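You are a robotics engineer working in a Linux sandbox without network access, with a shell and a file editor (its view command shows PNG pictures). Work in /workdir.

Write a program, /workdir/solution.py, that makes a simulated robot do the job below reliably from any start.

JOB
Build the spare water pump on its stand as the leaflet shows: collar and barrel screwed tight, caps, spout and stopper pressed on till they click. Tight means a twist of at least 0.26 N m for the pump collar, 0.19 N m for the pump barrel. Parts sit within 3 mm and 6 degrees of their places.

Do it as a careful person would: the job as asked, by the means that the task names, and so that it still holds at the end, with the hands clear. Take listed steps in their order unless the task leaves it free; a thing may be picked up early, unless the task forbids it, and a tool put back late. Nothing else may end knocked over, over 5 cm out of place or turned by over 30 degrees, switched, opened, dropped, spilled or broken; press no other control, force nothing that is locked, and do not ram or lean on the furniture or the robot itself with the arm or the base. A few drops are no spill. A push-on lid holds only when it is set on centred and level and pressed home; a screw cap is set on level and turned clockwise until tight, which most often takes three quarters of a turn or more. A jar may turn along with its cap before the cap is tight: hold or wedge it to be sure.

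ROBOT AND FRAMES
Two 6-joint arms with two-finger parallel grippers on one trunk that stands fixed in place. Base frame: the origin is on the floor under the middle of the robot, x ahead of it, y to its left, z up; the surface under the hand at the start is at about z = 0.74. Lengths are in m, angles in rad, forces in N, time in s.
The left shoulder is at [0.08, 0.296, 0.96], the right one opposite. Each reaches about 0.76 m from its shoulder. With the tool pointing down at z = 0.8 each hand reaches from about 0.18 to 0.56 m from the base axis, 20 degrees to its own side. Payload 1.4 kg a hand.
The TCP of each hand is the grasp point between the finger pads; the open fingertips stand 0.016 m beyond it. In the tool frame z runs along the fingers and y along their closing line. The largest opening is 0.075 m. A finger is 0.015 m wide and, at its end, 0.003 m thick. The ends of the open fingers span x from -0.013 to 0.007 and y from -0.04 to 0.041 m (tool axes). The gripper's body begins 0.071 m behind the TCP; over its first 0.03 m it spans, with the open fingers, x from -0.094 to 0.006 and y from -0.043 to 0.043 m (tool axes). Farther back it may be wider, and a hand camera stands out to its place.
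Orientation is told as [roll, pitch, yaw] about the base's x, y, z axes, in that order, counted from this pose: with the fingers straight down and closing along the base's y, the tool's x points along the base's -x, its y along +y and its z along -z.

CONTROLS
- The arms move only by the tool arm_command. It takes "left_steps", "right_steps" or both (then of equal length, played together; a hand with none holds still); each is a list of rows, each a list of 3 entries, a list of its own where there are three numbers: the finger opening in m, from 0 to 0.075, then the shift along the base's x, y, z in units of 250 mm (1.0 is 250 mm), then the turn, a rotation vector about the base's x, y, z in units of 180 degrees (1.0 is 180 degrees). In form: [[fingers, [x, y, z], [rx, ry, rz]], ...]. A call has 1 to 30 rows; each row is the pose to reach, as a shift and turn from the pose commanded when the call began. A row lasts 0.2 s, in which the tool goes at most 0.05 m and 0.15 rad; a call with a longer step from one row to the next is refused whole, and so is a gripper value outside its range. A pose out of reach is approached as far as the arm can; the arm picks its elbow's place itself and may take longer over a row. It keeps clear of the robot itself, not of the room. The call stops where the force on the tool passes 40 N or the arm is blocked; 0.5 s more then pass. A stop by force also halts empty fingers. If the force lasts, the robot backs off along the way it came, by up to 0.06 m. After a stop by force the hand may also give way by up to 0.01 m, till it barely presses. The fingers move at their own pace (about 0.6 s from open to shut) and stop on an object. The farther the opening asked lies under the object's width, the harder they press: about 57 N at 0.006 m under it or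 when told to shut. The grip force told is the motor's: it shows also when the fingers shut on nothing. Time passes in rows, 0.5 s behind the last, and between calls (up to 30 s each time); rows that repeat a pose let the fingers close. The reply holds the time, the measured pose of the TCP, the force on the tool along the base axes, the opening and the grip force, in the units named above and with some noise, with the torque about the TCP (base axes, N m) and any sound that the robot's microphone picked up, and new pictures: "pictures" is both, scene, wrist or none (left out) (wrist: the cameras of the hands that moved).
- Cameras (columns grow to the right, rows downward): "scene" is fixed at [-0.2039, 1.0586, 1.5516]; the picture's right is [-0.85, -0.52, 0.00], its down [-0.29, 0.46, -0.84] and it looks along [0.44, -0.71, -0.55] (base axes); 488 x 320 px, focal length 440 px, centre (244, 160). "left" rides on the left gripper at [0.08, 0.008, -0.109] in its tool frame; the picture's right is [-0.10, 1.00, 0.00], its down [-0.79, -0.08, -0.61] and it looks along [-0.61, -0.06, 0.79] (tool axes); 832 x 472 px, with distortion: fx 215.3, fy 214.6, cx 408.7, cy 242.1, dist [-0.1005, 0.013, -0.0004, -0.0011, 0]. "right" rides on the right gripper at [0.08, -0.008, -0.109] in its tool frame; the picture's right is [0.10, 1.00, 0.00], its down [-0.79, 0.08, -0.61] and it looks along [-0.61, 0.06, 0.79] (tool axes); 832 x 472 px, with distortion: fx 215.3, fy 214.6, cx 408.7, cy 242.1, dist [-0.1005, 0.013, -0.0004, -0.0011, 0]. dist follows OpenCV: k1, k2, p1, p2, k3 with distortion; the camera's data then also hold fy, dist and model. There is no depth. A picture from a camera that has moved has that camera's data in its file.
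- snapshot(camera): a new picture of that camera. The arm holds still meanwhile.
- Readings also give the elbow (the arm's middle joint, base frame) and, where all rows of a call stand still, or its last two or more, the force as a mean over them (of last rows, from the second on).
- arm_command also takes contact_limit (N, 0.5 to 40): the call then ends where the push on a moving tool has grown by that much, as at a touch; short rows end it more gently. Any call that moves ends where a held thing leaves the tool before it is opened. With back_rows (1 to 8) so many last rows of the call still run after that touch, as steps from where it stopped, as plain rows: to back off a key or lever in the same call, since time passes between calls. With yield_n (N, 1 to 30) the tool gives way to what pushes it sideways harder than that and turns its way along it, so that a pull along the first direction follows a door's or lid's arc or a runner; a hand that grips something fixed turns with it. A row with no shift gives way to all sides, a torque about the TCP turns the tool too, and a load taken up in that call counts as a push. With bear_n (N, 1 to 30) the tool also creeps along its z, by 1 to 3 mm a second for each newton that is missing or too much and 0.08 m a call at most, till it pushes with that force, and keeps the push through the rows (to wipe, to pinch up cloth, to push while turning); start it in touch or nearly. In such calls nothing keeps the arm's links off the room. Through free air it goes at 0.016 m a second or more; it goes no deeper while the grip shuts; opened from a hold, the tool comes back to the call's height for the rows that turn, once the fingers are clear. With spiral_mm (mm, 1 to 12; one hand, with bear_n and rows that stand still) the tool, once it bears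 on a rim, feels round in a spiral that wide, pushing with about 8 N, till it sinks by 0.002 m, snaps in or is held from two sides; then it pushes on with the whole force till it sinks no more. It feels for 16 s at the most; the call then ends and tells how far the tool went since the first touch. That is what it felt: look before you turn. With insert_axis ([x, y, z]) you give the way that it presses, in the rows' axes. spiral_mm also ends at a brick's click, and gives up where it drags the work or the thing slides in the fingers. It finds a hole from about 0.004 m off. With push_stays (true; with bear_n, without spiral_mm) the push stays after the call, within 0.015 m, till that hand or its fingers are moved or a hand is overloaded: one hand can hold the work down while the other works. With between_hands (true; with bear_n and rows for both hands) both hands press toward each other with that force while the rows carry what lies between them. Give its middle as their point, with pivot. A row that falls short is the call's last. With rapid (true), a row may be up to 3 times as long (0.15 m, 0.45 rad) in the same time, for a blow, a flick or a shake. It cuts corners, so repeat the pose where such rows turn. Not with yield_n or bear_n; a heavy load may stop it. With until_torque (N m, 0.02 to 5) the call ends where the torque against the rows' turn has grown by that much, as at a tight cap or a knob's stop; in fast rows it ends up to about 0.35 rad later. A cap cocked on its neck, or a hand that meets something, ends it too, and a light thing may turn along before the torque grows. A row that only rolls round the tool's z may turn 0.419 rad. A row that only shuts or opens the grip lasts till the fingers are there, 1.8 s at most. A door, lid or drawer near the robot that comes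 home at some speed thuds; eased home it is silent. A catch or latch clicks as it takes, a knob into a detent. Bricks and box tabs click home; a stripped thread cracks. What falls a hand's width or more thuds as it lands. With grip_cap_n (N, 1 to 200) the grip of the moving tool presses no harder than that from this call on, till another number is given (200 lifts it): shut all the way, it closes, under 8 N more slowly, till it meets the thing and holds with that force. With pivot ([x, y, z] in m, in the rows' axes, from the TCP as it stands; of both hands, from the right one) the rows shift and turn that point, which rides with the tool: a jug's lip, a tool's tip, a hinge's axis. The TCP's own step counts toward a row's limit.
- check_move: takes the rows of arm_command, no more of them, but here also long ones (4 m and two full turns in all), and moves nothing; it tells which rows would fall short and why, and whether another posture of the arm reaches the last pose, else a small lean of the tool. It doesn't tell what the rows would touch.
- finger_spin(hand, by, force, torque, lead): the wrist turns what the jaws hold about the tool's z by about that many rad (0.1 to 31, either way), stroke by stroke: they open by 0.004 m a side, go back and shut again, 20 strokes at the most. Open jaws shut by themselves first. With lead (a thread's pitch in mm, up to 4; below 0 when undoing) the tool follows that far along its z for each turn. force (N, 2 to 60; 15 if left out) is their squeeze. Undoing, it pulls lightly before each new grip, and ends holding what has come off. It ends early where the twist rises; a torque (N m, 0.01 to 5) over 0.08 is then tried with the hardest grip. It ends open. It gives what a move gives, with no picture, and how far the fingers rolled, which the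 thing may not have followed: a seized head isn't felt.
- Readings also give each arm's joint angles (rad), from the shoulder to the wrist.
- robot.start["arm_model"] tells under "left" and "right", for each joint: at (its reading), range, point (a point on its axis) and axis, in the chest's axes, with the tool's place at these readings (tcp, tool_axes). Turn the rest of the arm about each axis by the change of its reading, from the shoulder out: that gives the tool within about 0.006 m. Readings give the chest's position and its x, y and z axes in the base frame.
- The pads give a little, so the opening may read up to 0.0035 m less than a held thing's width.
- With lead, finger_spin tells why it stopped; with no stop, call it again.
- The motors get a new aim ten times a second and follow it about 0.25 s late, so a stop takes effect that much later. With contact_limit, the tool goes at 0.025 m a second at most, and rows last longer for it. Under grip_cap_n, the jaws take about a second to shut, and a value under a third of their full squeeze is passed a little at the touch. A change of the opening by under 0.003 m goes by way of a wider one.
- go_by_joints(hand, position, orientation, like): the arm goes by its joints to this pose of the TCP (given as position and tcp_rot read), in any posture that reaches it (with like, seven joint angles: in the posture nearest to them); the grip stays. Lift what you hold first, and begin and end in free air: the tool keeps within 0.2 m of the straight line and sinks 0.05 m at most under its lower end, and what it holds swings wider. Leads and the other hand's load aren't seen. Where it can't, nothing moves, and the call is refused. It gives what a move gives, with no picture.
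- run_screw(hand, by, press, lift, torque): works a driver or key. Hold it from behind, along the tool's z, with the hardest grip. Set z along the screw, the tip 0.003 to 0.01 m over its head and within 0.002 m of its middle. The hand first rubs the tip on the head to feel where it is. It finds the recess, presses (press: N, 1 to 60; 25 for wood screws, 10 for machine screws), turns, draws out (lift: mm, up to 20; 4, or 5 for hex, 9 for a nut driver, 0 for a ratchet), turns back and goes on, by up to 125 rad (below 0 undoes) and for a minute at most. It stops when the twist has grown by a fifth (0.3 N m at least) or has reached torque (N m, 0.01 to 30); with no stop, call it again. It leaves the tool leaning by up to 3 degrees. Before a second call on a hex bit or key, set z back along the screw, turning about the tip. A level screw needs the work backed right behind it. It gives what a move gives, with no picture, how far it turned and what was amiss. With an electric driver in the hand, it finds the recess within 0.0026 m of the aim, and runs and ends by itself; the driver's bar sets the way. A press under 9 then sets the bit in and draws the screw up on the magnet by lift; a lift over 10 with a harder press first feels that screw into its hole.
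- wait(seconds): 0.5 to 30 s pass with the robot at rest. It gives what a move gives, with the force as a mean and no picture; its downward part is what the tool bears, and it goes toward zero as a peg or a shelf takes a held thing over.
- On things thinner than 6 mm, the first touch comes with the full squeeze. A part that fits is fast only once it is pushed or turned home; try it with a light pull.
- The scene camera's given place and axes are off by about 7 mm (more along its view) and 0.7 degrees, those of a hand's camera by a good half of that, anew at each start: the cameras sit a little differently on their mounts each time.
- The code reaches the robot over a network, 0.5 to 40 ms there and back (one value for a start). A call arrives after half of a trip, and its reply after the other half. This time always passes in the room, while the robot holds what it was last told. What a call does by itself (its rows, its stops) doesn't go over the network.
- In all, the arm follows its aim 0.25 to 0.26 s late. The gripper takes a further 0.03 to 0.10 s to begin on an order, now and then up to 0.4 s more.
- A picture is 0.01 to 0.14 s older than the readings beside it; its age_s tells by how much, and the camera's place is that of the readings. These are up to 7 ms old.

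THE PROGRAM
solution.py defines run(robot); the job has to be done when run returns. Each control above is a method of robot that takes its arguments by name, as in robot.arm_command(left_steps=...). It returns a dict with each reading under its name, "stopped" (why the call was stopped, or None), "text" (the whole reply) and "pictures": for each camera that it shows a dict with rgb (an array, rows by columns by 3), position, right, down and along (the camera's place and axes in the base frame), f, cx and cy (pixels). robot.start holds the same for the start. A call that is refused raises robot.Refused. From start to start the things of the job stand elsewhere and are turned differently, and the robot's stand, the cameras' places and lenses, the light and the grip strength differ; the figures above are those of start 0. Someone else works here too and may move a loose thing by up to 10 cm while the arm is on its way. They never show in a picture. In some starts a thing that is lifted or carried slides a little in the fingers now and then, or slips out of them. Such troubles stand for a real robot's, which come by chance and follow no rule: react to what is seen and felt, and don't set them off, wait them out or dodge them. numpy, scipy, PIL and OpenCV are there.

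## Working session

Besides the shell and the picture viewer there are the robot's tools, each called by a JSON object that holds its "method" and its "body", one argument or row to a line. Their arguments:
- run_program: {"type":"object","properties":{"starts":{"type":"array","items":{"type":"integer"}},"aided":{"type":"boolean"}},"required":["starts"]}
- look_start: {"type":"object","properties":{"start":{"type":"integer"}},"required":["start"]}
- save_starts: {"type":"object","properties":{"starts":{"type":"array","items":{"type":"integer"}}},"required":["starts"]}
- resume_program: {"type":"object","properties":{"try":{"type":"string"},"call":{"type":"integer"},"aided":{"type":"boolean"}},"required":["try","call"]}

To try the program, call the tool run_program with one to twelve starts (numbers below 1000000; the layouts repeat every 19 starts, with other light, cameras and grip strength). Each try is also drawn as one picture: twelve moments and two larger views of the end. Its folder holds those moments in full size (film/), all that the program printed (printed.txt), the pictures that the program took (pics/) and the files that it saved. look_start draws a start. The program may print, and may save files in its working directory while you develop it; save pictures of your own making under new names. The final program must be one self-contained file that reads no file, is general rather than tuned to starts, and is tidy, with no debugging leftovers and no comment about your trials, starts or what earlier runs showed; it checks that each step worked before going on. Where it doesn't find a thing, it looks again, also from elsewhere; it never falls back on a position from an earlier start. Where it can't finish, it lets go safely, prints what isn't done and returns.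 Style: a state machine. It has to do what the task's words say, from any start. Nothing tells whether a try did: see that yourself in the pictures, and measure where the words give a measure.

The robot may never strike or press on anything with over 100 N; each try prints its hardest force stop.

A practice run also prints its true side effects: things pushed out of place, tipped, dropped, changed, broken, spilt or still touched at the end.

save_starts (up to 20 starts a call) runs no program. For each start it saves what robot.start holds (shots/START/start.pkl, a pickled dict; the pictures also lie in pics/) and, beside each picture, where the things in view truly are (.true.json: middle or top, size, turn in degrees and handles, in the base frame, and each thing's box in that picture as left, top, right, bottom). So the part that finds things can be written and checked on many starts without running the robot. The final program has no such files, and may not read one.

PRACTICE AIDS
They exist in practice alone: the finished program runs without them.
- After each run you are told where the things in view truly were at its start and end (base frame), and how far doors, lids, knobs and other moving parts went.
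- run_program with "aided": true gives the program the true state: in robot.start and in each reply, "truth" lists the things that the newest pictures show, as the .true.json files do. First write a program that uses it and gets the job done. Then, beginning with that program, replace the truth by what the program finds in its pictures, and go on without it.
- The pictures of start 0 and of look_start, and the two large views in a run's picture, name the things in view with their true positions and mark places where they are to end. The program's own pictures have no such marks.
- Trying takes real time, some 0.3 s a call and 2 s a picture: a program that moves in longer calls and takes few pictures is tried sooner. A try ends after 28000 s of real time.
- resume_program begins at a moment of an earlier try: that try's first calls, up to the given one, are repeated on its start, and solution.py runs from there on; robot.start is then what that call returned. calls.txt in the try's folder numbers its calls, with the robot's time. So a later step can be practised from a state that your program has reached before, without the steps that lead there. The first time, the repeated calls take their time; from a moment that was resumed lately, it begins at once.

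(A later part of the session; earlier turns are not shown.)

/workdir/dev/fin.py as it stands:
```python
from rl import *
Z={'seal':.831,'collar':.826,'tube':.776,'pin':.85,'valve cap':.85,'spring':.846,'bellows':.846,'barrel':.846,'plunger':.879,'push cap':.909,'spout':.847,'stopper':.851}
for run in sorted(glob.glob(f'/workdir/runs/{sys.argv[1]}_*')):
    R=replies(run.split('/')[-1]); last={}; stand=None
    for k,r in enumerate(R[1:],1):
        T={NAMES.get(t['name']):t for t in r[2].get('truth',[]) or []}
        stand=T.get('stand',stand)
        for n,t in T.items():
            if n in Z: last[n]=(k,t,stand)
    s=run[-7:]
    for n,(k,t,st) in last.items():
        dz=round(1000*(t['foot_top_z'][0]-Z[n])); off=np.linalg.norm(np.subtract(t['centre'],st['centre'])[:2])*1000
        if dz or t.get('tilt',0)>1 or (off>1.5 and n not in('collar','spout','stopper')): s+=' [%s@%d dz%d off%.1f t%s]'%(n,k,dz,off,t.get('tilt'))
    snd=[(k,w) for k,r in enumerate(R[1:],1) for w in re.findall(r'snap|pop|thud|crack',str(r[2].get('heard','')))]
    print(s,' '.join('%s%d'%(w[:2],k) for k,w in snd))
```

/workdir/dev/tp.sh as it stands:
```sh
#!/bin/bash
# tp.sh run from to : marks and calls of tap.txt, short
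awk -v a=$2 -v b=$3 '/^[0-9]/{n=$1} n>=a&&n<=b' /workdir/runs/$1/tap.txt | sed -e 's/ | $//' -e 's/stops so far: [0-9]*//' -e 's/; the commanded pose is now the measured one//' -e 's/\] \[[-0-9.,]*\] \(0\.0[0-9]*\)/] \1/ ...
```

{"method": "run_program", "body": {
  "starts": [38,39,40,41,42,44,47,48,50,51,52,53],
  "aided": true
}}

```text
start 38: the program ran to its end; ended at 1396 s after 537 calls; force stops 0; side effects: none; picture: runs/034_start38/film.png
truly, at the start (base frame, m): pump stand middle [0.428, 0.158, 0.794], turned -179.0 degrees; neck seal middle [0.293, 0.393, 0.754], turned 64.0 degrees; dip tube middle [0.223, 0.268, 0.791], turned 111.0 degrees; valve pin middle [0.248, 0.33, 0.758], turned 155.0 degrees; coil spring middle [0.269, 0.205, 0.766], turned -142.0 degrees; pump bellows middle [0.275, 0.085, 0.769], turned -76.0 degrees; pump plunger middle [0.336, 0.032, 0.769], turned 179.0 degrees; pump collar middle [0.475, 0.396, 0.766], turned -108.0 degrees; valve cap middle [0.292, 0.143, 0.76], turned 155.0 degrees; pump barrel middle [0.403, -0.029, 0.774], turned -94.0 degrees; push cap middle [0.324, -0.077, 0.758], turned -34.0 degrees; pump spout middle [0.308, -0.141, 0.784], turned -90.0 degrees; vent stopper middle [0.217, 0.069, 0.761], turned 55.0 degrees; pump board middle [0.342, 0.099, 0.759], turned -90.0 degrees; pump leaflet middle [0.665, 0.138, 0.873], turned -90.0 degrees
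truly, at the end (base frame, m): pump stand middle [0.428, 0.158, 0.794], turned -179.0 degrees; pump plunger middle [0.429, 0.157, 0.899], turned -159.0 degrees; pump collar middle [0.426, 0.158, 0.843], turned -112.0 degrees; pump barrel middle [0.428, 0.158, 0.871], turned -69.0 degrees; push cap middle [0.429, 0.157, 0.918], turned -100.0 degrees; pump spout middle [0.359, 0.186, 0.879], turned -113.0 degrees; white lead middle [0.444, -0.49, 0.743]; white plug middle [0.535, -0.454, 0.747], turned -90.0 degrees; white plug middle [0.535, -0.526, 0.747], turned -90.0 degrees; red plug middle [0.54, -0.644, 0.747], turned -90.0 degrees; loudspeaker middle [0.663, -0.45, 0.816], turned -90.0 degrees
 seal:L0 urr colla:L0 ussssss tube:L12 u pin:L0 u valve:L12 u sprin:L12 u bello:L12 urr plung:L12 u barre:L12 ussssss push :L12 u spout:L24 u stopp:L-15 stopp:L12 u <537 The pump is built.> calls 537 cpu 163 mem 203

start 39: the program ran to its end; ended at 1555 s after 585 calls; force stops 0; side effects: none; picture: runs/034_start39/film.png
truly, at the start (base frame, m): pump stand middle [0.273, 0.069, 0.794], turned 52.0 degrees; neck seal middle [0.314, 0.395, 0.754], turned -171.0 degrees; dip tube middle [0.489, 0.387, 0.791], turned -13.0 degrees; valve pin middle [0.297, 0.543, 0.758], turned 151.0 degrees; coil spring middle [0.468, 0.479, 0.766], turned 134.0 degrees; pump bellows middle [0.434, -0.022, 0.769], turned -66.0 degrees; pump plunger middle [0.276, -0.217, 0.769], turned -157.0 degrees; pump collar middle [0.37, 0.293, 0.766], turned 76.0 degrees; valve cap middle [0.205, 0.454, 0.76], turned -86.0 degrees; pump barrel middle [0.392, -0.226, 0.774], turned -141.0 degrees; push cap middle [0.27, 0.249, 0.758], turned 155.0 degrees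; pump spout middle [0.304, -0.082, 0.784], turned -90.0 degrees; vent stopper middle [0.213, -0.118, 0.761], turned 66.0 degrees; pump board middle [0.338, 0.158, 0.759], turned -90.0 degrees; pump leaflet middle [0.665, 0.129, 0.873], turned -93.0 degrees
truly, at the end (base frame, m): pump stand middle [0.273, 0.069, 0.794], turned 52.0 degrees; pump plunger middle [0.273, 0.069, 0.899], turned 180.0 degrees; pump collar middle [0.272, 0.068, 0.843], turned -45.0 degrees; pump barrel middle [0.273, 0.069, 0.871], turned -95.0 degrees; push cap middle [0.273, 0.069, 0.918], turned -174.0 degrees; pump spout middle [0.221, 0.016, 0.879], turned -45.0 degrees; vent stopper middle [0.3, 0.096, 0.863], turned 108.0 degrees; white lead middle [0.444, -0.44, 0.743]; white plug middle [0.535, -0.476, 0.747], turned -90.0 degrees; white plug middle [0.535, -0.404, 0.747], turned -90.0 degrees; pump board middle [0.338, 0.158, 0.759], turned -90.0 degrees; red plug middle [0.54, -0.594, 0.747], turned -90.0 degrees
 seal:L0 u colla:L0 ussssss tube:L12 u pin:L0 <180 The spring was not at its place; found it again.>u valve:L-15 u sprin:L0 urrrr <263 Setback: the spring doesn't go in.>urrrr <285 Setback: the spring doesn't go in.>urrrr <307 Setback: the spring doesn't go in.> sprin:L12 u bello:L12 u plung:R12 u barre:R12 ussssss push :L0 u spout:R12 ur stopp:L-15 u <585 The pump is built.> calls 585 cpu 196 mem 200

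start 40: the program ran to its end; ended at 1420 s after 553 calls; force stops 0; side effects: none; picture: runs/034_start40/film.png
truly, at the start (base frame, m): pump stand middle [0.348, 0.017, 0.794], turned -21.0 degrees; neck seal middle [0.195, -0.007, 0.754], turned -174.0 degrees; dip tube middle [0.405, 0.309, 0.791], turned 26.0 degrees; valve pin middle [0.329, 0.41, 0.758], turned -82.0 degrees; coil spring middle [0.236, 0.422, 0.766], turned -148.0 degrees; pump bellows middle [0.621, -0.131, 0.76], turned 168.0 degrees; pump plunger middle [0.398, -0.166, 0.769], turned 46.0 degrees; pump collar middle [0.232, 0.16, 0.766], turned -103.0 degrees; valve cap middle [0.365, 0.24, 0.76], turned -122.0 degrees; pump barrel middle [0.23, -0.279, 0.774], turned -158.0 degrees; push cap middle [0.252, 0.24, 0.758], turned 5.0 degrees; pump spout middle [0.292, -0.155, 0.784], turned -91.0 degrees; vent stopper middle [0.471, -0.252, 0.761], turned 60.0 degrees; pump board middle [0.33, 0.084, 0.759], turned -91.0 degrees; white lead middle [0.444, -0.49, 0.743]; white plug middle [0.535, -0.454, 0.747], turned -90.0 degrees
truly, at the end (base frame, m): pump stand middle [0.348, 0.016, 0.794], turned -22.0 degrees; pump plunger middle [0.348, 0.016, 0.899], turned 75.0 degrees; pump collar middle [0.346, 0.015, 0.843], turned -46.0 degrees; pump barrel middle [0.348, 0.016, 0.871], turned 143.0 degrees; push cap middle [0.348, 0.016, 0.918], turned -128.0 degrees; vent stopper middle [0.375, 0.043, 0.863], turned 3.0 degrees; white lead middle [0.444, -0.49, 0.743]; white plug middle [0.535, -0.454, 0.747], turned -90.0 degrees; white plug middle [0.535, -0.526, 0.747], turned -90.0 degrees; red plug middle [0.54, -0.644, 0.747], turned -90.0 degrees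; loudspeaker middle [0.663, -0.45, 0.816], turned -90.0 degrees
 seal:R-15 u colla:L-15 ussssss tube:L12 ur pin:L0 u valve:L12 u sprin:L0 urrrr <267 Setback: the spring doesn't go in.>u bello:R36 u plung:R12 u barre:R-15 ussssss push :L-15 u spout:R12 u stopp:L52 u <553 The pump is built.> calls 553 cpu 171 mem 203

start 41: the program ran to its end; ended at 2279 s after 845 calls; force stops 0; side effects: none; picture: runs/034_start41/film.png
truly, at the start (base frame, m): pump stand middle [0.481, 0.025, 0.794], turned -94.0 degrees; neck seal middle [0.303, 0.198, 0.754], turned -80.0 degrees; dip tube middle [0.438, 0.403, 0.791], turned -40.0 degrees; valve pin middle [0.391, -0.097, 0.758], turned 81.0 degrees; coil spring middle [0.312, 0.306, 0.766], turned -105.0 degrees; pump bellows middle [0.312, -0.168, 0.769], turned 143.0 degrees; pump plunger middle [0.458, -0.258, 0.769], turned 71.0 degrees; pump collar middle [0.442, 0.21, 0.766], turned 103.0 degrees; valve cap middle [0.657, 0.254, 0.751], turned -120.0 degrees; pump barrel middle [0.539, -0.401, 0.772], turned 119.0 degrees; push cap middle [0.39, -0.187, 0.758], turned -174.0 degrees; pump spout middle [0.353, -0.24, 0.784], turned -90.0 degrees; vent stopper middle [0.301, -0.399, 0.761], turned 38.0 degrees; white lead middle [0.494, -0.59, 0.743]; white plug middle [0.585, -0.554, 0.747], turned -90.0 degrees; pump board middle [0.388, 0.0, 0.759], turned -90.0 degrees
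truly, at the end (base frame, m): pump stand middle [0.379, 0.004, 0.794], turned -95.0 degrees; pump plunger middle [0.379, 0.004, 0.899], turned 93.0 degrees; pump collar middle [0.378, 0.003, 0.843], turned -41.0 degrees; pump barrel middle [0.379, 0.004, 0.871], turned -160.0 degrees; push cap middle [0.326, 0.194, 0.758], turned -170.0 degrees; pump spout middle [0.353, -0.24, 0.784], turned -90.0 degrees; vent stopper middle [0.301, -0.399, 0.761], turned 38.0 degrees; white lead middle [0.494, -0.59, 0.743]; white plug middle [0.585, -0.554, 0.747], turned -90.0 degrees; white plug middle [0.585, -0.626, 0.747], turned -90.0 degrees
 SLIDE stand:L12 seal:L0 u colla:L0 ussssss tube:L12 u pin:R12 <191 The pin was not at its place; found it again.> <191 Setback: the pin has moved.> pin:R80 <195 The pin was not at its place; found it again.> <195 Setback: the pin has moved.> pin:L12 <204 Setback: the pin slipped out of the fingers.> SEARCH pin:R80 u valve:L44 u sprin:L12 u bello:R12 u plung:R12 ur barre:R24 ussssss push :R12 urrrr <502 Setback: the push cap doesn't go in.>urrrr <522 Setback: the push cap doesn't go in.>urrrr <546 Setback: the push cap doesn't go in.> push :R24 urrrr <583 Setback: the push cap doesn't go in.>urrrr <603 Setback: the push cap doesn't go in.>urrrr <622 Setback: the push cap doesn't go in.> push :L24 urrrr <659 Setback: the push cap doesn't go in.>urrrr <684 Setback: the push cap doesn't go in.>urrrr <703 Setback: the push cap doesn't go in.> push :L12 urrrr <738 Setback: the push cap doesn't go in.>urrrr <762 Setback: the push cap doesn't go in.>urrrr <781 Setback: the push cap doesn't go in.> push :L12 urrrr <817 Setback: the push cap doesn't go in.>urrrr <835 Setback: the push cap doesn't go in.> <845 Not done: push cap, spout, stopper.>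 calls 845 cpu 176 mem 212

start 42: the program ran to its end; ended at 1369 s after 542 calls; force stops 0; side effects: none; picture: runs/034_start42/film.png
truly, at the start (base frame, m): pump stand middle [0.401, 0.003, 0.794], turned -134.0 degrees; neck seal middle [0.468, 0.351, 0.754], turned 167.0 degrees; dip tube middle [0.243, 0.243, 0.791], turned -157.0 degrees; valve pin middle [0.491, 0.217, 0.758], turned 84.0 degrees; coil spring middle [0.516, 0.264, 0.762], turned 122.0 degrees; pump bellows middle [0.339, -0.406, 0.769], turned 25.0 degrees; pump plunger middle [0.464, -0.423, 0.766], turned 65.0 degrees; pump collar middle [0.224, 0.061, 0.766], turned 88.0 degrees; valve cap middle [0.297, 0.361, 0.76], turned -43.0 degrees; pump barrel middle [0.366, -0.162, 0.774], turned -174.0 degrees; push cap middle [0.466, -0.257, 0.758], turned 54.0 degrees; pump spout middle [0.303, -0.24, 0.784], turned -90.0 degrees; vent stopper middle [0.198, -0.187, 0.761], turned -24.0 degrees; pump board middle [0.338, 0.0, 0.759], turned -90.0 degrees; pump leaflet middle [0.64, -0.097, 0.873], turned -87.0 degrees
truly, at the end (base frame, m): pump stand middle [0.358, 0.001, 0.794], turned -137.0 degrees; pump plunger middle [0.359, 0.001, 0.899], turned 149.0 degrees; pump collar middle [0.359, -0.001, 0.843], turned 4.0 degrees; pump barrel middle [0.358, 0.001, 0.871], turned -153.0 degrees; push cap middle [0.359, 0.001, 0.918], turned 104.0 degrees; pump spout middle [0.365, -0.073, 0.879], turned 5.0 degrees; vent stopper middle [0.355, 0.039, 0.863], turned 88.0 degrees; white lead middle [0.444, -0.59, 0.743]; white plug middle [0.535, -0.554, 0.747], turned -90.0 degrees; white plug middle [0.535, -0.626, 0.747], turned -90.0 degrees
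 SLIDE stand:R12 seal:L0 u colla:R-15 ussssss tube:L12 u pin:L12 u valve:L12 u sprin:L24 u bello:R12 urrrr plung:R12 <332 The plunger has slid in the fingers.>u barre:R12 ussssss push :R12 u spout:R12 urrrr stopp:R0 u <542 The pump is built.> calls 542 cpu 125 mem 199

start 44: the program ran to its end; ended at 1278 s after 513 calls; force stops 0; side effects: none; picture: runs/034_start44/film.png
truly, at the start (base frame, m): pump stand middle [0.424, 0.084, 0.794], turned -162.0 degrees; neck seal middle [0.254, 0.483, 0.754], turned -113.0 degrees; dip tube middle [0.199, 0.345, 0.791], turned 72.0 degrees; valve pin middle [0.25, 0.1, 0.758], turned 18.0 degrees; coil spring middle [0.555, 0.356, 0.757], turned 159.0 degrees; pump bellows middle [0.425, -0.081, 0.769], turned 111.0 degrees; pump plunger middle [0.245, 0.011, 0.769], turned -104.0 degrees; pump collar middle [0.414, 0.521, 0.764], turned -72.0 degrees; valve cap middle [0.391, 0.433, 0.76], turned -16.0 degrees; pump barrel middle [0.208, -0.191, 0.774], turned -24.0 degrees; push cap middle [0.266, 0.167, 0.758], turned 40.0 degrees; pump spout middle [0.304, -0.14, 0.784], turned -90.0 degrees; vent stopper middle [0.474, -0.212, 0.761], turned -144.0 degrees; pump board middle [0.338, 0.1, 0.759], turned -90.0 degrees; white lead middle [0.444, -0.49, 0.743]; white plug middle [0.535, -0.454, 0.747], turned -90.0 degrees
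truly, at the end (base frame, m): pump stand middle [0.424, 0.085, 0.794], turned -163.0 degrees; pump plunger middle [0.425, 0.085, 0.899], turned -42.0 degrees; pump collar middle [0.423, 0.083, 0.843], turned -37.0 degrees; pump barrel middle [0.424, 0.085, 0.871], turned 30.0 degrees; push cap middle [0.425, 0.085, 0.918], turned -46.0 degrees; pump spout middle [0.38, 0.025, 0.879], turned -37.0 degrees; vent stopper middle [0.447, 0.115, 0.863], turned 165.0 degrees; white lead middle [0.444, -0.49, 0.743]; white plug middle [0.535, -0.454, 0.747], turned -90.0 degrees; white plug middle [0.535, -0.526, 0.747], turned -90.0 degrees; red plug middle [0.54, -0.644, 0.747], turned -90.0 degrees; pump board middle [0.338, 0.1, 0.759], turned -90.0 degrees
 seal:L0 u colla:L0 ussssss tube:L0 u pin:L0 u valve:L12 u sprin:L0 u bello:L24 u plung:L12 u barre:L-15 ussssss push :L12 <411 The push cap was not at its place; found it again.> <411 Setback: the push cap has moved.> push :L-15 u spout:R24 u stopp:L44 u <513 The pump is built.> calls 513 cpu 136 mem 199

start 47: the program ran to its end; ended at 1909 s after 756 calls; force stops 0; side effects: none; picture: runs/034_start47/film.png
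truly, at the start (base frame, m): pump stand middle [0.488, 0.2, 0.794], turned -90.0 degrees; neck seal middle [0.509, 0.585, 0.754], turned 75.0 degrees; dip tube middle [0.592, 0.503, 0.791], turned 90.0 degrees; valve pin middle [0.57, 0.288, 0.758], turned -54.0 degrees; coil spring middle [0.362, 0.265, 0.766], turned 141.0 degrees; pump bellows middle [0.42, -0.19, 0.769], turned 55.0 degrees; pump plunger middle [0.657, -0.142, 0.76], turned -160.0 degrees; pump collar middle [0.367, 0.578, 0.766], turned -44.0 degrees; valve cap middle [0.523, 0.31, 0.76], turned -17.0 degrees; pump barrel middle [0.485, -0.096, 0.774], turned -16.0 degrees; push cap middle [0.365, 0.085, 0.758], turned -125.0 degrees; pump spout middle [0.404, -0.04, 0.784], turned -90.0 degrees; vent stopper middle [0.481, -0.001, 0.761], turned 112.0 degrees; pump board middle [0.438, 0.2, 0.759], turned -90.0 degrees; white lead middle [0.544, -0.39, 0.743]; pump leaflet middle [0.739, 0.141, 0.873], turned -90.0 degrees
truly, at the end (base frame, m): pump stand middle [0.488, 0.2, 0.794], turned -90.0 degrees; pump plunger middle [0.488, 0.2, 0.899], turned -156.0 degrees; pump collar middle [0.486, 0.2, 0.843], turned -99.0 degrees; pump barrel middle [0.488, 0.2, 0.871], turned 24.0 degrees; push cap middle [0.488, 0.2, 0.918], turned -104.0 degrees; pump spout middle [0.415, 0.212, 0.879], turned -100.0 degrees; white lead middle [0.544, -0.39, 0.743]; pump board middle [0.438, 0.2, 0.759], turned -90.0 degrees; white plug middle [0.635, -0.426, 0.747], turned -90.0 degrees; white plug middle [0.635, -0.354, 0.747], turned -90.0 degrees
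 SLIDE stand:L0 seal:L24 <34 The tube was not at its place; found it again.>u colla:L12 ussssss tube:L36 <166 Setback: the fingers didn't close on the tube.> tube:L44 <178 Setback: the fingers didn't close on the tube.> tube:L52 py", line 228, in finds
  spots = [spot for spot in self.spots(part, carry(rest, part.middle)[2] - 3 * MM)
               ~~~~~~~~~~^^^^^^^^^^^^^^^^^^^^^^^^^^^^^^^^^^^^^^^^^^^^
 File "/workdir/src/35_search.py", line 128, in spots
  peaks = (votes == cv2.dilate(votes, np.ones((7, 7)))) & (votes > 0.1) & self.OWN
      ~~~~~~~~~~~~~~~~~~~~~~~~~~~~~~~~~~~~~~~~~~~~~~~~~~~~~~~~~~~~~~^~~~~~~~~~
ValueError: operands could not be broadcast together with shapes (4,1) (222,99) 
 <184 Setback: operands could not be broadcast together with shapes (4,1) (222,99) .> SEARCH tube:L-50 tube:L12 u pin:L12 u valve:L12 u sprin:L12 ur bello:L36 urrrr <404 Setback: the bellows doesn't go in.>urrrr <427 Setback: the bellows doesn't go in.>urrrr <450 Setback: the bellows doesn't go in.> bello:L24 u plung:R52 ur barre:L36 <548 The barrel has slid in the fingers.>ussssss push :L12 u spout:L24 u stopp:L12 u <722 Setback: the stopper doesn't sit right.> stopp:L12 u <756 The pump is built.> calls 756 cpu 194 mem 210

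start 48: the program ran to its end; ended at 1480 s after 565 calls; force stops 0; side effects: none; picture: runs/034_start48/film.png
truly, at the start (base frame, m): pump stand middle [0.353, 0.015, 0.794], turned -102.0 degrees; neck seal middle [0.224, 0.355, 0.754], turned 175.0 degrees; dip tube middle [0.228, 0.421, 0.791], turned 0.0 degrees; valve pin middle [0.392, 0.468, 0.758], turned 151.0 degrees; coil spring middle [0.347, 0.575, 0.762], turned 38.0 degrees; pump bellows middle [0.449, -0.107, 0.769], turned -95.0 degrees; pump plunger middle [0.271, -0.244, 0.769], turned -161.0 degrees; pump collar middle [0.307, 0.293, 0.766], turned -154.0 degrees; valve cap middle [0.255, 0.181, 0.76], turned 153.0 degrees; pump barrel middle [0.495, -0.225, 0.774], turned 171.0 degrees; push cap middle [0.236, -0.012, 0.758], turned -94.0 degrees; pump spout middle [0.304, -0.09, 0.784], turned -90.0 degrees; vent stopper middle [0.216, 0.05, 0.761], turned 13.0 degrees; pump board middle [0.338, 0.15, 0.759], turned -90.0 degrees; pump leaflet middle [0.649, 0.25, 0.873], turned -85.0 degrees
truly, at the end (base frame, m): pump stand middle [0.352, 0.015, 0.794], turned -103.0 degrees; pump plunger middle [0.353, 0.015, 0.899], turned 154.0 degrees; pump collar middle [0.351, 0.016, 0.843], turned -141.0 degrees; pump barrel middle [0.352, 0.015, 0.871], turned -134.0 degrees; push cap middle [0.353, 0.015, 0.918], turned -8.0 degrees; pump spout middle [0.305, 0.073, 0.879], turned -141.0 degrees; vent stopper middle [0.376, -0.015, 0.863], turned 128.0 degrees; white lead middle [0.444, -0.44, 0.743]; white plug middle [0.535, -0.476, 0.747], turned -90.0 degrees; white plug middle [0.535, -0.404, 0.747], turned -90.0 degrees; red plug middle [0.54,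 -0.594, 0.747], turned -90.0 degrees; pump board middle [0.338, 0.15, 0.759], turned -90.0 degrees
 seal:L-15 ur colla:L0 ussssss stopp:R-15 tube:L12 <167 The spring was not at its place; found it again.>ur pin:L24 <203 The pin was not at its place; found it again.> <203 Setback: the pin has moved.> pin:L12 u valve:R12 u sprin:L12 u bello:R12 urrr plung:R12 u barre:R12 ussssss push :R-15 ur spout:L12 u stopp:R36 u <565 The pump is built.> calls 565 cpu 186 mem 213

start 50: the program ran to its end; ended at 1414 s after 581 calls; force stops 0; side effects: none; picture: runs/034_start50/film.png
truly, at the start (base frame, m): pump stand middle [0.526, -0.077, 0.794], turned -1.0 degrees; neck seal middle [0.461, 0.302, 0.754], turned 84.0 degrees; dip tube middle [0.565, 0.399, 0.791], turned 28.0 degrees; valve pin middle [0.459, 0.388, 0.758], turned -138.0 degrees; coil spring middle [0.352, 0.221, 0.766], turned 164.0 degrees; pump bellows middle [0.358, -0.005, 0.769], turned -167.0 degrees; pump plunger middle [0.414, -0.186, 0.769], turned -81.0 degrees; pump collar middle [0.383, 0.402, 0.766], turned -103.0 degrees; valve cap middle [0.321, 0.116, 0.76], turned 93.0 degrees; pump barrel middle [0.522, -0.287, 0.774], turned -26.0 degrees; push cap middle [0.492, -0.419, 0.755], turned 147.0 degrees; pump spout middle [0.403, -0.24, 0.784], turned -90.0 degrees; vent stopper middle [0.311, -0.178, 0.761], turned -138.0 degrees; pump board middle [0.438, 0.0, 0.759], turned -90.0 degrees
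truly, at the end (base frame, m): pump stand middle [0.39, -0.046, 0.794], turned -14.0 degrees; pump plunger middle [0.39, -0.045, 0.899], turned -99.0 degrees; pump collar middle [0.388, -0.045, 0.843], turned -127.0 degrees; pump barrel middle [0.39, -0.046, 0.871], turned 13.0 degrees; push cap middle [0.39, -0.045, 0.918], turned -112.0 degrees; pump spout middle [0.33, -0.001, 0.879], turned -126.0 degrees; vent stopper middle [0.42, -0.068, 0.863], turned 156.0 degrees; white lead middle [0.544, -0.59, 0.743]; white plug middle [0.635, -0.554, 0.747], turned -90.0 degrees
 bello:L0 SLIDE stand:R24 seal:L12 ur colla:L12 ussssss tube:L24 u pin:L12 u valve:R12 u sprin:L12 u bello:L12 ur plung:R12 u barre:R12 ussssss push :R12 urrrr spout:R24 u stopp:R0 ur <581 The pump is built.> calls 581 cpu 125 mem 208

start 51: the program ran to its end; ended at 1491 s after 585 calls; force stops 0; side effects: none; picture: runs/034_start51/film.png
truly, at the start (base frame, m): pump stand middle [0.433, 0.08, 0.794], turned 77.0 degrees; neck seal middle [0.289, 0.064, 0.754], turned 8.0 degrees; dip tube middle [0.353, 0.36, 0.791], turned 119.0 degrees; valve pin middle [0.397, 0.478, 0.749], turned 64.0 degrees; coil spring middle [0.244, 0.184, 0.766], turned 29.0 degrees; pump bellows middle [0.247, -0.102, 0.769], turned -91.0 degrees; pump plunger middle [0.465, -0.15, 0.769], turned -95.0 degrees; pump collar middle [0.485, 0.434, 0.766], turned 20.0 degrees; valve cap middle [0.263, 0.283, 0.76], turned -84.0 degrees; pump barrel middle [0.209, -0.196, 0.774], turned -122.0 degrees; push cap middle [0.556, -0.202, 0.749], turned -59.0 degrees; pump spout middle [0.304, -0.19, 0.784], turned -90.0 degrees; vent stopper middle [0.33, -0.349, 0.761], turned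 36.0 degrees; pump board middle [0.338, 0.05, 0.759], turned -90.0 degrees; pump leaflet middle [0.64, 0.088, 0.873], turned -87.0 degrees
truly, at the end (base frame, m): pump stand middle [0.433, 0.08, 0.794], turned 76.0 degrees; pump plunger middle [0.434, 0.081, 0.899], turned -85.0 degrees; pump collar middle [0.432, 0.079, 0.843], turned -38.0 degrees; pump barrel middle [0.433, 0.08, 0.871], turned -10.0 degrees; push cap middle [0.434, 0.081, 0.918], turned -47.0 degrees; pump spout middle [0.387, 0.021, 0.879], turned -38.0 degrees; vent stopper middle [0.457, 0.11, 0.863], turned 11.0 degrees; white lead middle [0.444, -0.54, 0.743]; white plug middle [0.535, -0.504, 0.747], turned -90.0 degrees; white plug middle [0.535, -0.576, 0.747], turned -90.0 degrees; red plug middle [0.54, -0.694, 0.747], turned -90.0 degrees
 seal:L0 u colla:L0 ussssss tube:L12 u pin:L12 urr valve:L12 urr sprin:L0 u bello:L0 ur plung:L36 ur barre:L52 ussssss push :R36 u spout:R12 urrrr <514 Setback: the spout doesn't go in.>u stopp:R0 stopp:L44 u <585 The pump is built.> calls 585 cpu 153 mem 199

start 52: the program ran to its end; ended at 1436 s after 575 calls; force stops 0; side effects: none; picture: runs/034_start52/film.png
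truly, at the start (base frame, m): pump stand middle [0.555, -0.014, 0.794], turned -165.0 degrees; neck seal middle [0.353, 0.087, 0.754], turned -133.0 degrees; dip tube middle [0.436, 0.404, 0.791], turned -63.0 degrees; valve pin middle [0.549, 0.146, 0.758], turned -180.0 degrees; coil spring middle [0.632, 0.276, 0.766], turned -142.0 degrees; pump bellows middle [0.505, -0.404, 0.769], turned -171.0 degrees; pump plunger middle [0.355, -0.277, 0.769], turned 101.0 degrees; pump collar middle [0.571, 0.423, 0.763], turned -129.0 degrees; valve cap middle [0.583, 0.21, 0.76], turned -120.0 degrees; pump barrel middle [0.4, -0.16, 0.774], turned 179.0 degrees; push cap middle [0.616, -0.164, 0.758], turned 128.0 degrees; pump spout middle [0.453, -0.242, 0.784], turned -89.0 degrees; vent stopper middle [0.39, -0.017, 0.761], turned -71.0 degrees; pump board middle [0.483, -0.002, 0.759], turned -89.0 degrees
truly, at the end (base frame, m): pump stand middle [0.424, -0.114, 0.794], turned -160.0 degrees; pump plunger middle [0.424, -0.114, 0.899], turned 122.0 degrees; pump collar middle [0.422, -0.113, 0.843], turned -123.0 degrees; pump barrel middle [0.424, -0.114, 0.871], turned -169.0 degrees; push cap middle [0.424, -0.114, 0.918], turned 139.0 degrees; pump spout middle [0.361, -0.073, 0.879], turned -123.0 degrees; vent stopper middle [0.455, -0.135, 0.863], turned -106.0 degrees; white lead middle [0.594, -0.59, 0.743]
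 barre:R24 SLIDE stand:R36 seal:R0 u colla:L24 ussssss tube:L36 <191 Setback: the fingers didn't close on the tube.> tube:L44 ur pin:L36 urrrr valve:L36 u sprin:L36 u bello:R12 urr plung:R12 u barre:R36 ussssss push :R24 u spout:R12 u stopp:R0 u <575 The pump is built.> calls 575 cpu 129 mem 228

start 53: the program ran to its end; ended at 1387 s after 560 calls; force stops 0; side effects: none; picture: runs/034_start53/film.png
truly, at the start (base frame, m): pump stand middle [0.504, 0.119, 0.794], turned -174.0 degrees; neck seal middle [0.574, 0.365, 0.754], turned -175.0 degrees; dip tube middle [0.377, 0.538, 0.791], turned -106.0 degrees; valve pin middle [0.333, -0.012, 0.758], turned 158.0 degrees; coil spring middle [0.407, 0.342, 0.766], turned -52.0 degrees; pump bellows middle [0.366, 0.131, 0.769], turned 43.0 degrees; pump plunger middle [0.378, -0.151, 0.769], turned 99.0 degrees; pump collar middle [0.676, 0.497, 0.757], turned -59.0 degrees; valve cap middle [0.347, 0.456, 0.76], turned -8.0 degrees; pump barrel middle [0.476, -0.208, 0.774], turned 61.0 degrees; push cap middle [0.513, 0.237, 0.758], turned 146.0 degrees; pump spout middle [0.404, -0.09, 0.784], turned -90.0 degrees; vent stopper middle [0.319, -0.179, 0.761], turned 146.0 degrees; white lead middle [0.544, -0.44, 0.743]; pump board middle [0.438, 0.15, 0.759], turned -90.0 degrees; white plug middle [0.635, -0.404, 0.747], turned -90.0 degrees
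truly, at the end (base frame, m): pump stand middle [0.422, 0.083, 0.794], turned -167.0 degrees; pump plunger middle [0.423, 0.083, 0.899], turned 122.0 degrees; pump collar middle [0.421, 0.082, 0.843], turned -42.0 degrees; pump barrel middle [0.422, 0.083, 0.871], turned 100.0 degrees; push cap middle [0.423, 0.083, 0.918], turned 120.0 degrees; pump spout middle [0.373, 0.028, 0.879], turned -41.0 degrees; vent stopper middle [0.448, 0.112, 0.863], turned 96.0 degrees; white lead middle [0.544, -0.44, 0.743]; white plug middle [0.635, -0.476, 0.747], turned -90.0 degrees; white plug middle [0.635, -0.404, 0.747], turned -90.0 degrees; pump board middle [0.438, 0.15, 0.759], turned -90.0 degrees
 bello:L0 SLIDE stand:L12 seal:L12 ur colla:L44 ussssss tube:L12 u pin:L12 ur valve:L12 ur sprin:L12 u bello:L12 u plung:L24 u barre:R36 ussssss push :L12 <466 The push cap has slid in the fingers.>u spout:R36 urr stopp:L52 u <560 The pump is built.> calls 560 cpu 125 mem 204
```

```bash
cd /workdir/dev; cat dump.py; cat t38.py; python fin.py 034; ./tp.sh 034_start41 478 504 200
```

```text
from replay import *
import lab,io
def dump(run):
    P=Player(run,9999); job=Job(P); cell=job.cell; out={}
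    class Pk(pickle.Pickler):
        def persistent_id(s,o): return 'robot' if o is P else None
    kinds={}
    for nm in ('see','inspect','examine','find_spin'):
        def mk(nm,g):
            def h(self,arm,*a,**k):
                if P.n+1 not in out and (nm!='see' or len(a)<2):
                    b=io.BytesIO(); Pk(b).dump((cell,arm,a)); out[P.n+1]=(nm,b.getvalue())
                return g(self,arm,*a,**k)
            return h
        kinds[nm]=getattr(Cell,nm); setattr(Cell,nm,mk(nm,kinds[nm]))
    lab.print=lambda *a:None
    try: job.run()
    except Stop: pass
    del lab.print
    for nm,g in kinds.items(): setattr(Cell,nm,g)
    pickle.dump(out,open(f'/workdir/ck/looks_{run}.pkl','wb')); print(run,len(out),P.n,flush=True)
class Looks:
    def __init__(s,run): s.run=run; s.D=pickle.load(open(f'/workdir/ck/looks_{run}.pkl','rb')); s.R=replies(run)
    def calls(s,*kinds): return [n for n,(k,_) in s.D.items() if k in kinds or not kinds]
    def truth(s,n): return {NAMES.get(t['name']):t for t in s.R[n][2].get('truth',[])}
    def get(s,n):
        class Rb:
            Refused=Exception
            def snapshot(r,camera): return unpack(s.R[n][2])
        class U(pickle.Unpickler):
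            def persistent_load(u,i): return Rb()
        return U(io.BytesIO(s.D[n][1])).load()
if __name__=='__main__':
    for r in sys.argv[1:]: dump(r)
from replay import *
def pics(run,calls,n=2,box=(100,0,730,440),scale=1.25,gain=1.5):
    ims=[]
    def hook(job,P):
        st=job.cell.study
        def study(arm,view,*a,**k):
            r=st(arm,view,*a,**k)
            if P.n in calls:
                im=draw(view,job.cell.things()+[arm.fingers],job.cell.things()+job.cell.own(),scale=scale,gain=gain,box=box)
                cv2.putText(im,str(P.n),(5,25),0,0.8,(255,255,0),2); got[P.n]=im
            return r
        job.cell.study=study
    got={}
    job,P=rep(run,max(calls),hook); sheet(got.values(),n); return job,P
def raw(run,calls,n=2,box=(100,0,730,440),scale=1.25,gain=1.5):
    R=replies(run); ims=[]
    for c in calls:
        p=list(unpack(R[c][2])['pictures'].values())[0]['rgb']; x0,y0,x1,y1=box
        im=cv2.resize(np.clip(p[y0:y1,x0:x1]*gain,0,255).astype(np.uint8),None,fx=scale,fy=scale,interpolation=cv2.INTER_CUBIC); cv2.putText(im,str(c),(5,25),0,0.8,(255,255,0),2); ims.append(im)
    sheet(ims,n)
def track(run,name,lo=0,hi=9999):
    last=None
    for k,r in enumerate(replies(run)):
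        if r and lo<=k<=hi:
            for t in r[2].get('truth',[]):
                if NAMES.get(t['name'])==name:
                    s=(t['centre'],t['foot_top_z'],t['yaw'],t.get('tilt'))
                    if s!=last: print(k,*s)
                    last=s
def merged(run,name,lo,hi,hosts=('stand',)):
    R=replies(run); last=None; n=0; T={}
    for l in open(f'/workdir/runs/{run}/tap.txt'):
        if l[0].isdigit():
            n=int(l.split()[0]); f=l.split()[-0:]; force=[w for w in l.split('|')[0].split() if w.startswith('[')]; note=l.split('|')[1].strip().replace('stops so far: 1','')[:70]
            for t in R[n][2].get('truth',[]): T[NAMES.get(t['name'])]=t
            if force: fz=force[1]
            if note and lo<=n<=hi: print('   ',n,note)
        elif lo<=n<=hi:
            t=T[name]; s=T['stand']['centre']
            w=l[3:].strip()
            if w.startswith('see'): w=' '.join(w.split()[:2])+' '+' '.join(a+b for a,b in zip(w.split(),w.split()[1:]) if a==name[:5].strip())+' '+w[w.find('seat'):]*('seat' in w)
            print(n,w[:110],'| %d,%d,%d t%d'%(1000*(t['centre'][0]-s[0]),1000*(t['centre'][1]-s[1]),1000*(t['foot_top_z'][0]-0.749-STEPS[name].seat),t['tilt']),fz if w[:4] in('glid','rock') else '')
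start38 sn232 sn447 sn485 sn530
start39 [pin@585 dz0 off2.0 t0] sn231 sn521 sn549 sn578
start40 sn226 sn477 sn517 sn545
start41 [push cap@845 dz-160 off197.3 t0] [spout@845 dz-95 off245.4 t0] [stopper@845 dz-102 off410.5 t0] sn291
start42 sn245 sn463 sn496 sn534
start44 sn219 sn437 sn469 sn505
start47 sn314 sn660 sn689 sn717 po718 sn749
start48 sn257 sn483 sn521 sn557
start50 sn280 sn512 sn546 sn574
start51 sn236 sn473 sn530 sn577
start52 sn299 sn511 sn540 sn568
start53 sn269 sn483 sn522 sn552
478 right=17 [0.3919,-0.1908,0.809] [2.0,-1.1,1.5] 0.0606
## see r finge 0.48 spout 0.89 colla 0.08 push  0.62 barre 0.45 stand 0.11 
480 right=13 [0.3886,-0.1889,0.8016] [1.6,-0.8,0.1] 0.0606
## settle (0.8,-2.2,-1.1) lag (-2.4,3.3,7.3)
481 right=18 [0.3885,-0.1873,0.7676] [-0.3,-0.2,0.6] 0.0606
482 right=13 [0.3887,-0.1867,0.7667] [-0.5,0.1,-0.8] 0.0606
## settle (1.0,-0.1,-0.5) lag (-3.1,3.8,7.4)
483 right=3 grip_=50 [0.3886,-0.1864,0.7667] [0.5,0.6,1.0] 0.0415
484 right=9 [0.3876,-0.1866,0.8002] [-2.4,-0.6,-0.2] 0.0415
## see r finge 0.50 spout 0.90 colla 0.15 push  0.62 barre 0.25 stand 0.38  inhand(0.7,0.0,10.5) p12.6
## STATE fit push cap
486 right=13 [0.3882,0.0093,0.9651] [-4.3,-4.0,-2.2] 0.0415
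## see r finge 0.73 barre 0.35 colla 0.36 stand 0.08 plung 0.72 push  0.61 holde 0.56  seat(2.1,0.1,34.7) t0.8 inhand(0.7,0.1,10.7) p12.8
488 left_=20 [0.2974,0.0939,0.9976] [1.3,-1.4,0.8] 0.0295
## see l finge 0.73 colla 0.12 barre 0.14 stand 0.05 plung 0.20 push  0.61 holde 0.10  seat(0.7,0.2,35.8) t0.7 inhand(1.0,0.0,10.1) p13.3
490 right=16 [0.3879,0.0099,0.9399] [0.2,0.1,-1.3] 0.0415
491 right=13 [0.3875,0.0095,0.9397] [-0.3,-0.7,-0.9] 0.0415
## settle (0.3,-0.7,-2.8) lag (-3.4,4.1,8.0)
## see l finge 0.45 colla 0.11 barre 0.13 stand 0.05 push  0.37 holde 0.09 spout 0.49  seat(0.2,-0.8,10.4) t0.2 inhand(1.0,0.0,10.0) p13.3
## see r finge 0.66 barre 0.28 colla 0.33 stand 0.05 push  0.51 holde 0.42  seat(0.7,-0.8,10.1) t0.4 inhand(1.0,0.0,10.1) p13.4
494 right=13 [0.3883,0.0109,0.942] [-1.5,-1.7,-0.5] 0.0415
495 right=13 [0.3879,0.0101,0.9419] [0.4,0.0,0.3] 0.0415
496 right=13 [0.3864,0.0107,0.9415] [1.7,2.8,1.4] 0.0415
## settle (-0.8,0.4,-1.0) lag (-3.7,3.7,8.0)
497 right=9 [0.3871,0.011,0.9392] [0.2,-0.2,0.3] 0.0415
## glide  seat(0.2,0.9,9.8) t1.0 inhand(1.0,0.0,10.1) p13.4
498 right=9 [0.388,0.0105,0.9387] [-0.7,-0.3,3.3] 0.0415
## glide  seat(1.1,0.4,9.3) t1.3 inhand(1.0,0.0,10.1) p13.4
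499 right=29 [0.3885,0.0102,0.9389] [0.1,0.8,1.6] 0.0415
## rock  seat(1.5,0.1,9.5) t0.8 inhand(1.0,0.0,10.1) p13.4
500 right=29 [0.3874,0.0109,0.9387] [-0.6,-0.3,1.5] 0.0415
## rock  seat(0.4,0.7,9.3) t0.6 inhand(1.0,0.0,10.1) p13.4
501 right=29 [0.3869,0.0098,0.9388] [-3.6,-4.2,-1.8] 0.0415
## rock  seat(-0.1,-0.4,9.4) t0.5 inhand(1.0,0.0,10.1) p13.4
502 right=29 [0.3879,0.0101,0.9389] [-3.3,-4.4,-0.4] 0.0415
## rock  seat(0.9,-0.1,9.5) t0.8 inhand(1.0,0.0,10.1) p13.4
## PRINT Setback: the push cap doesn't go in.
## STATE recover push cap
503 right=1 [0.3879,0.01,0.9394] [-2.7,-2.9,-2.0] 0.0415
504 right=7 [0.3889,0.0106,0.9694] [-5.1,-5.2,-3.3] 0.0415
## STATE fit push cap
```

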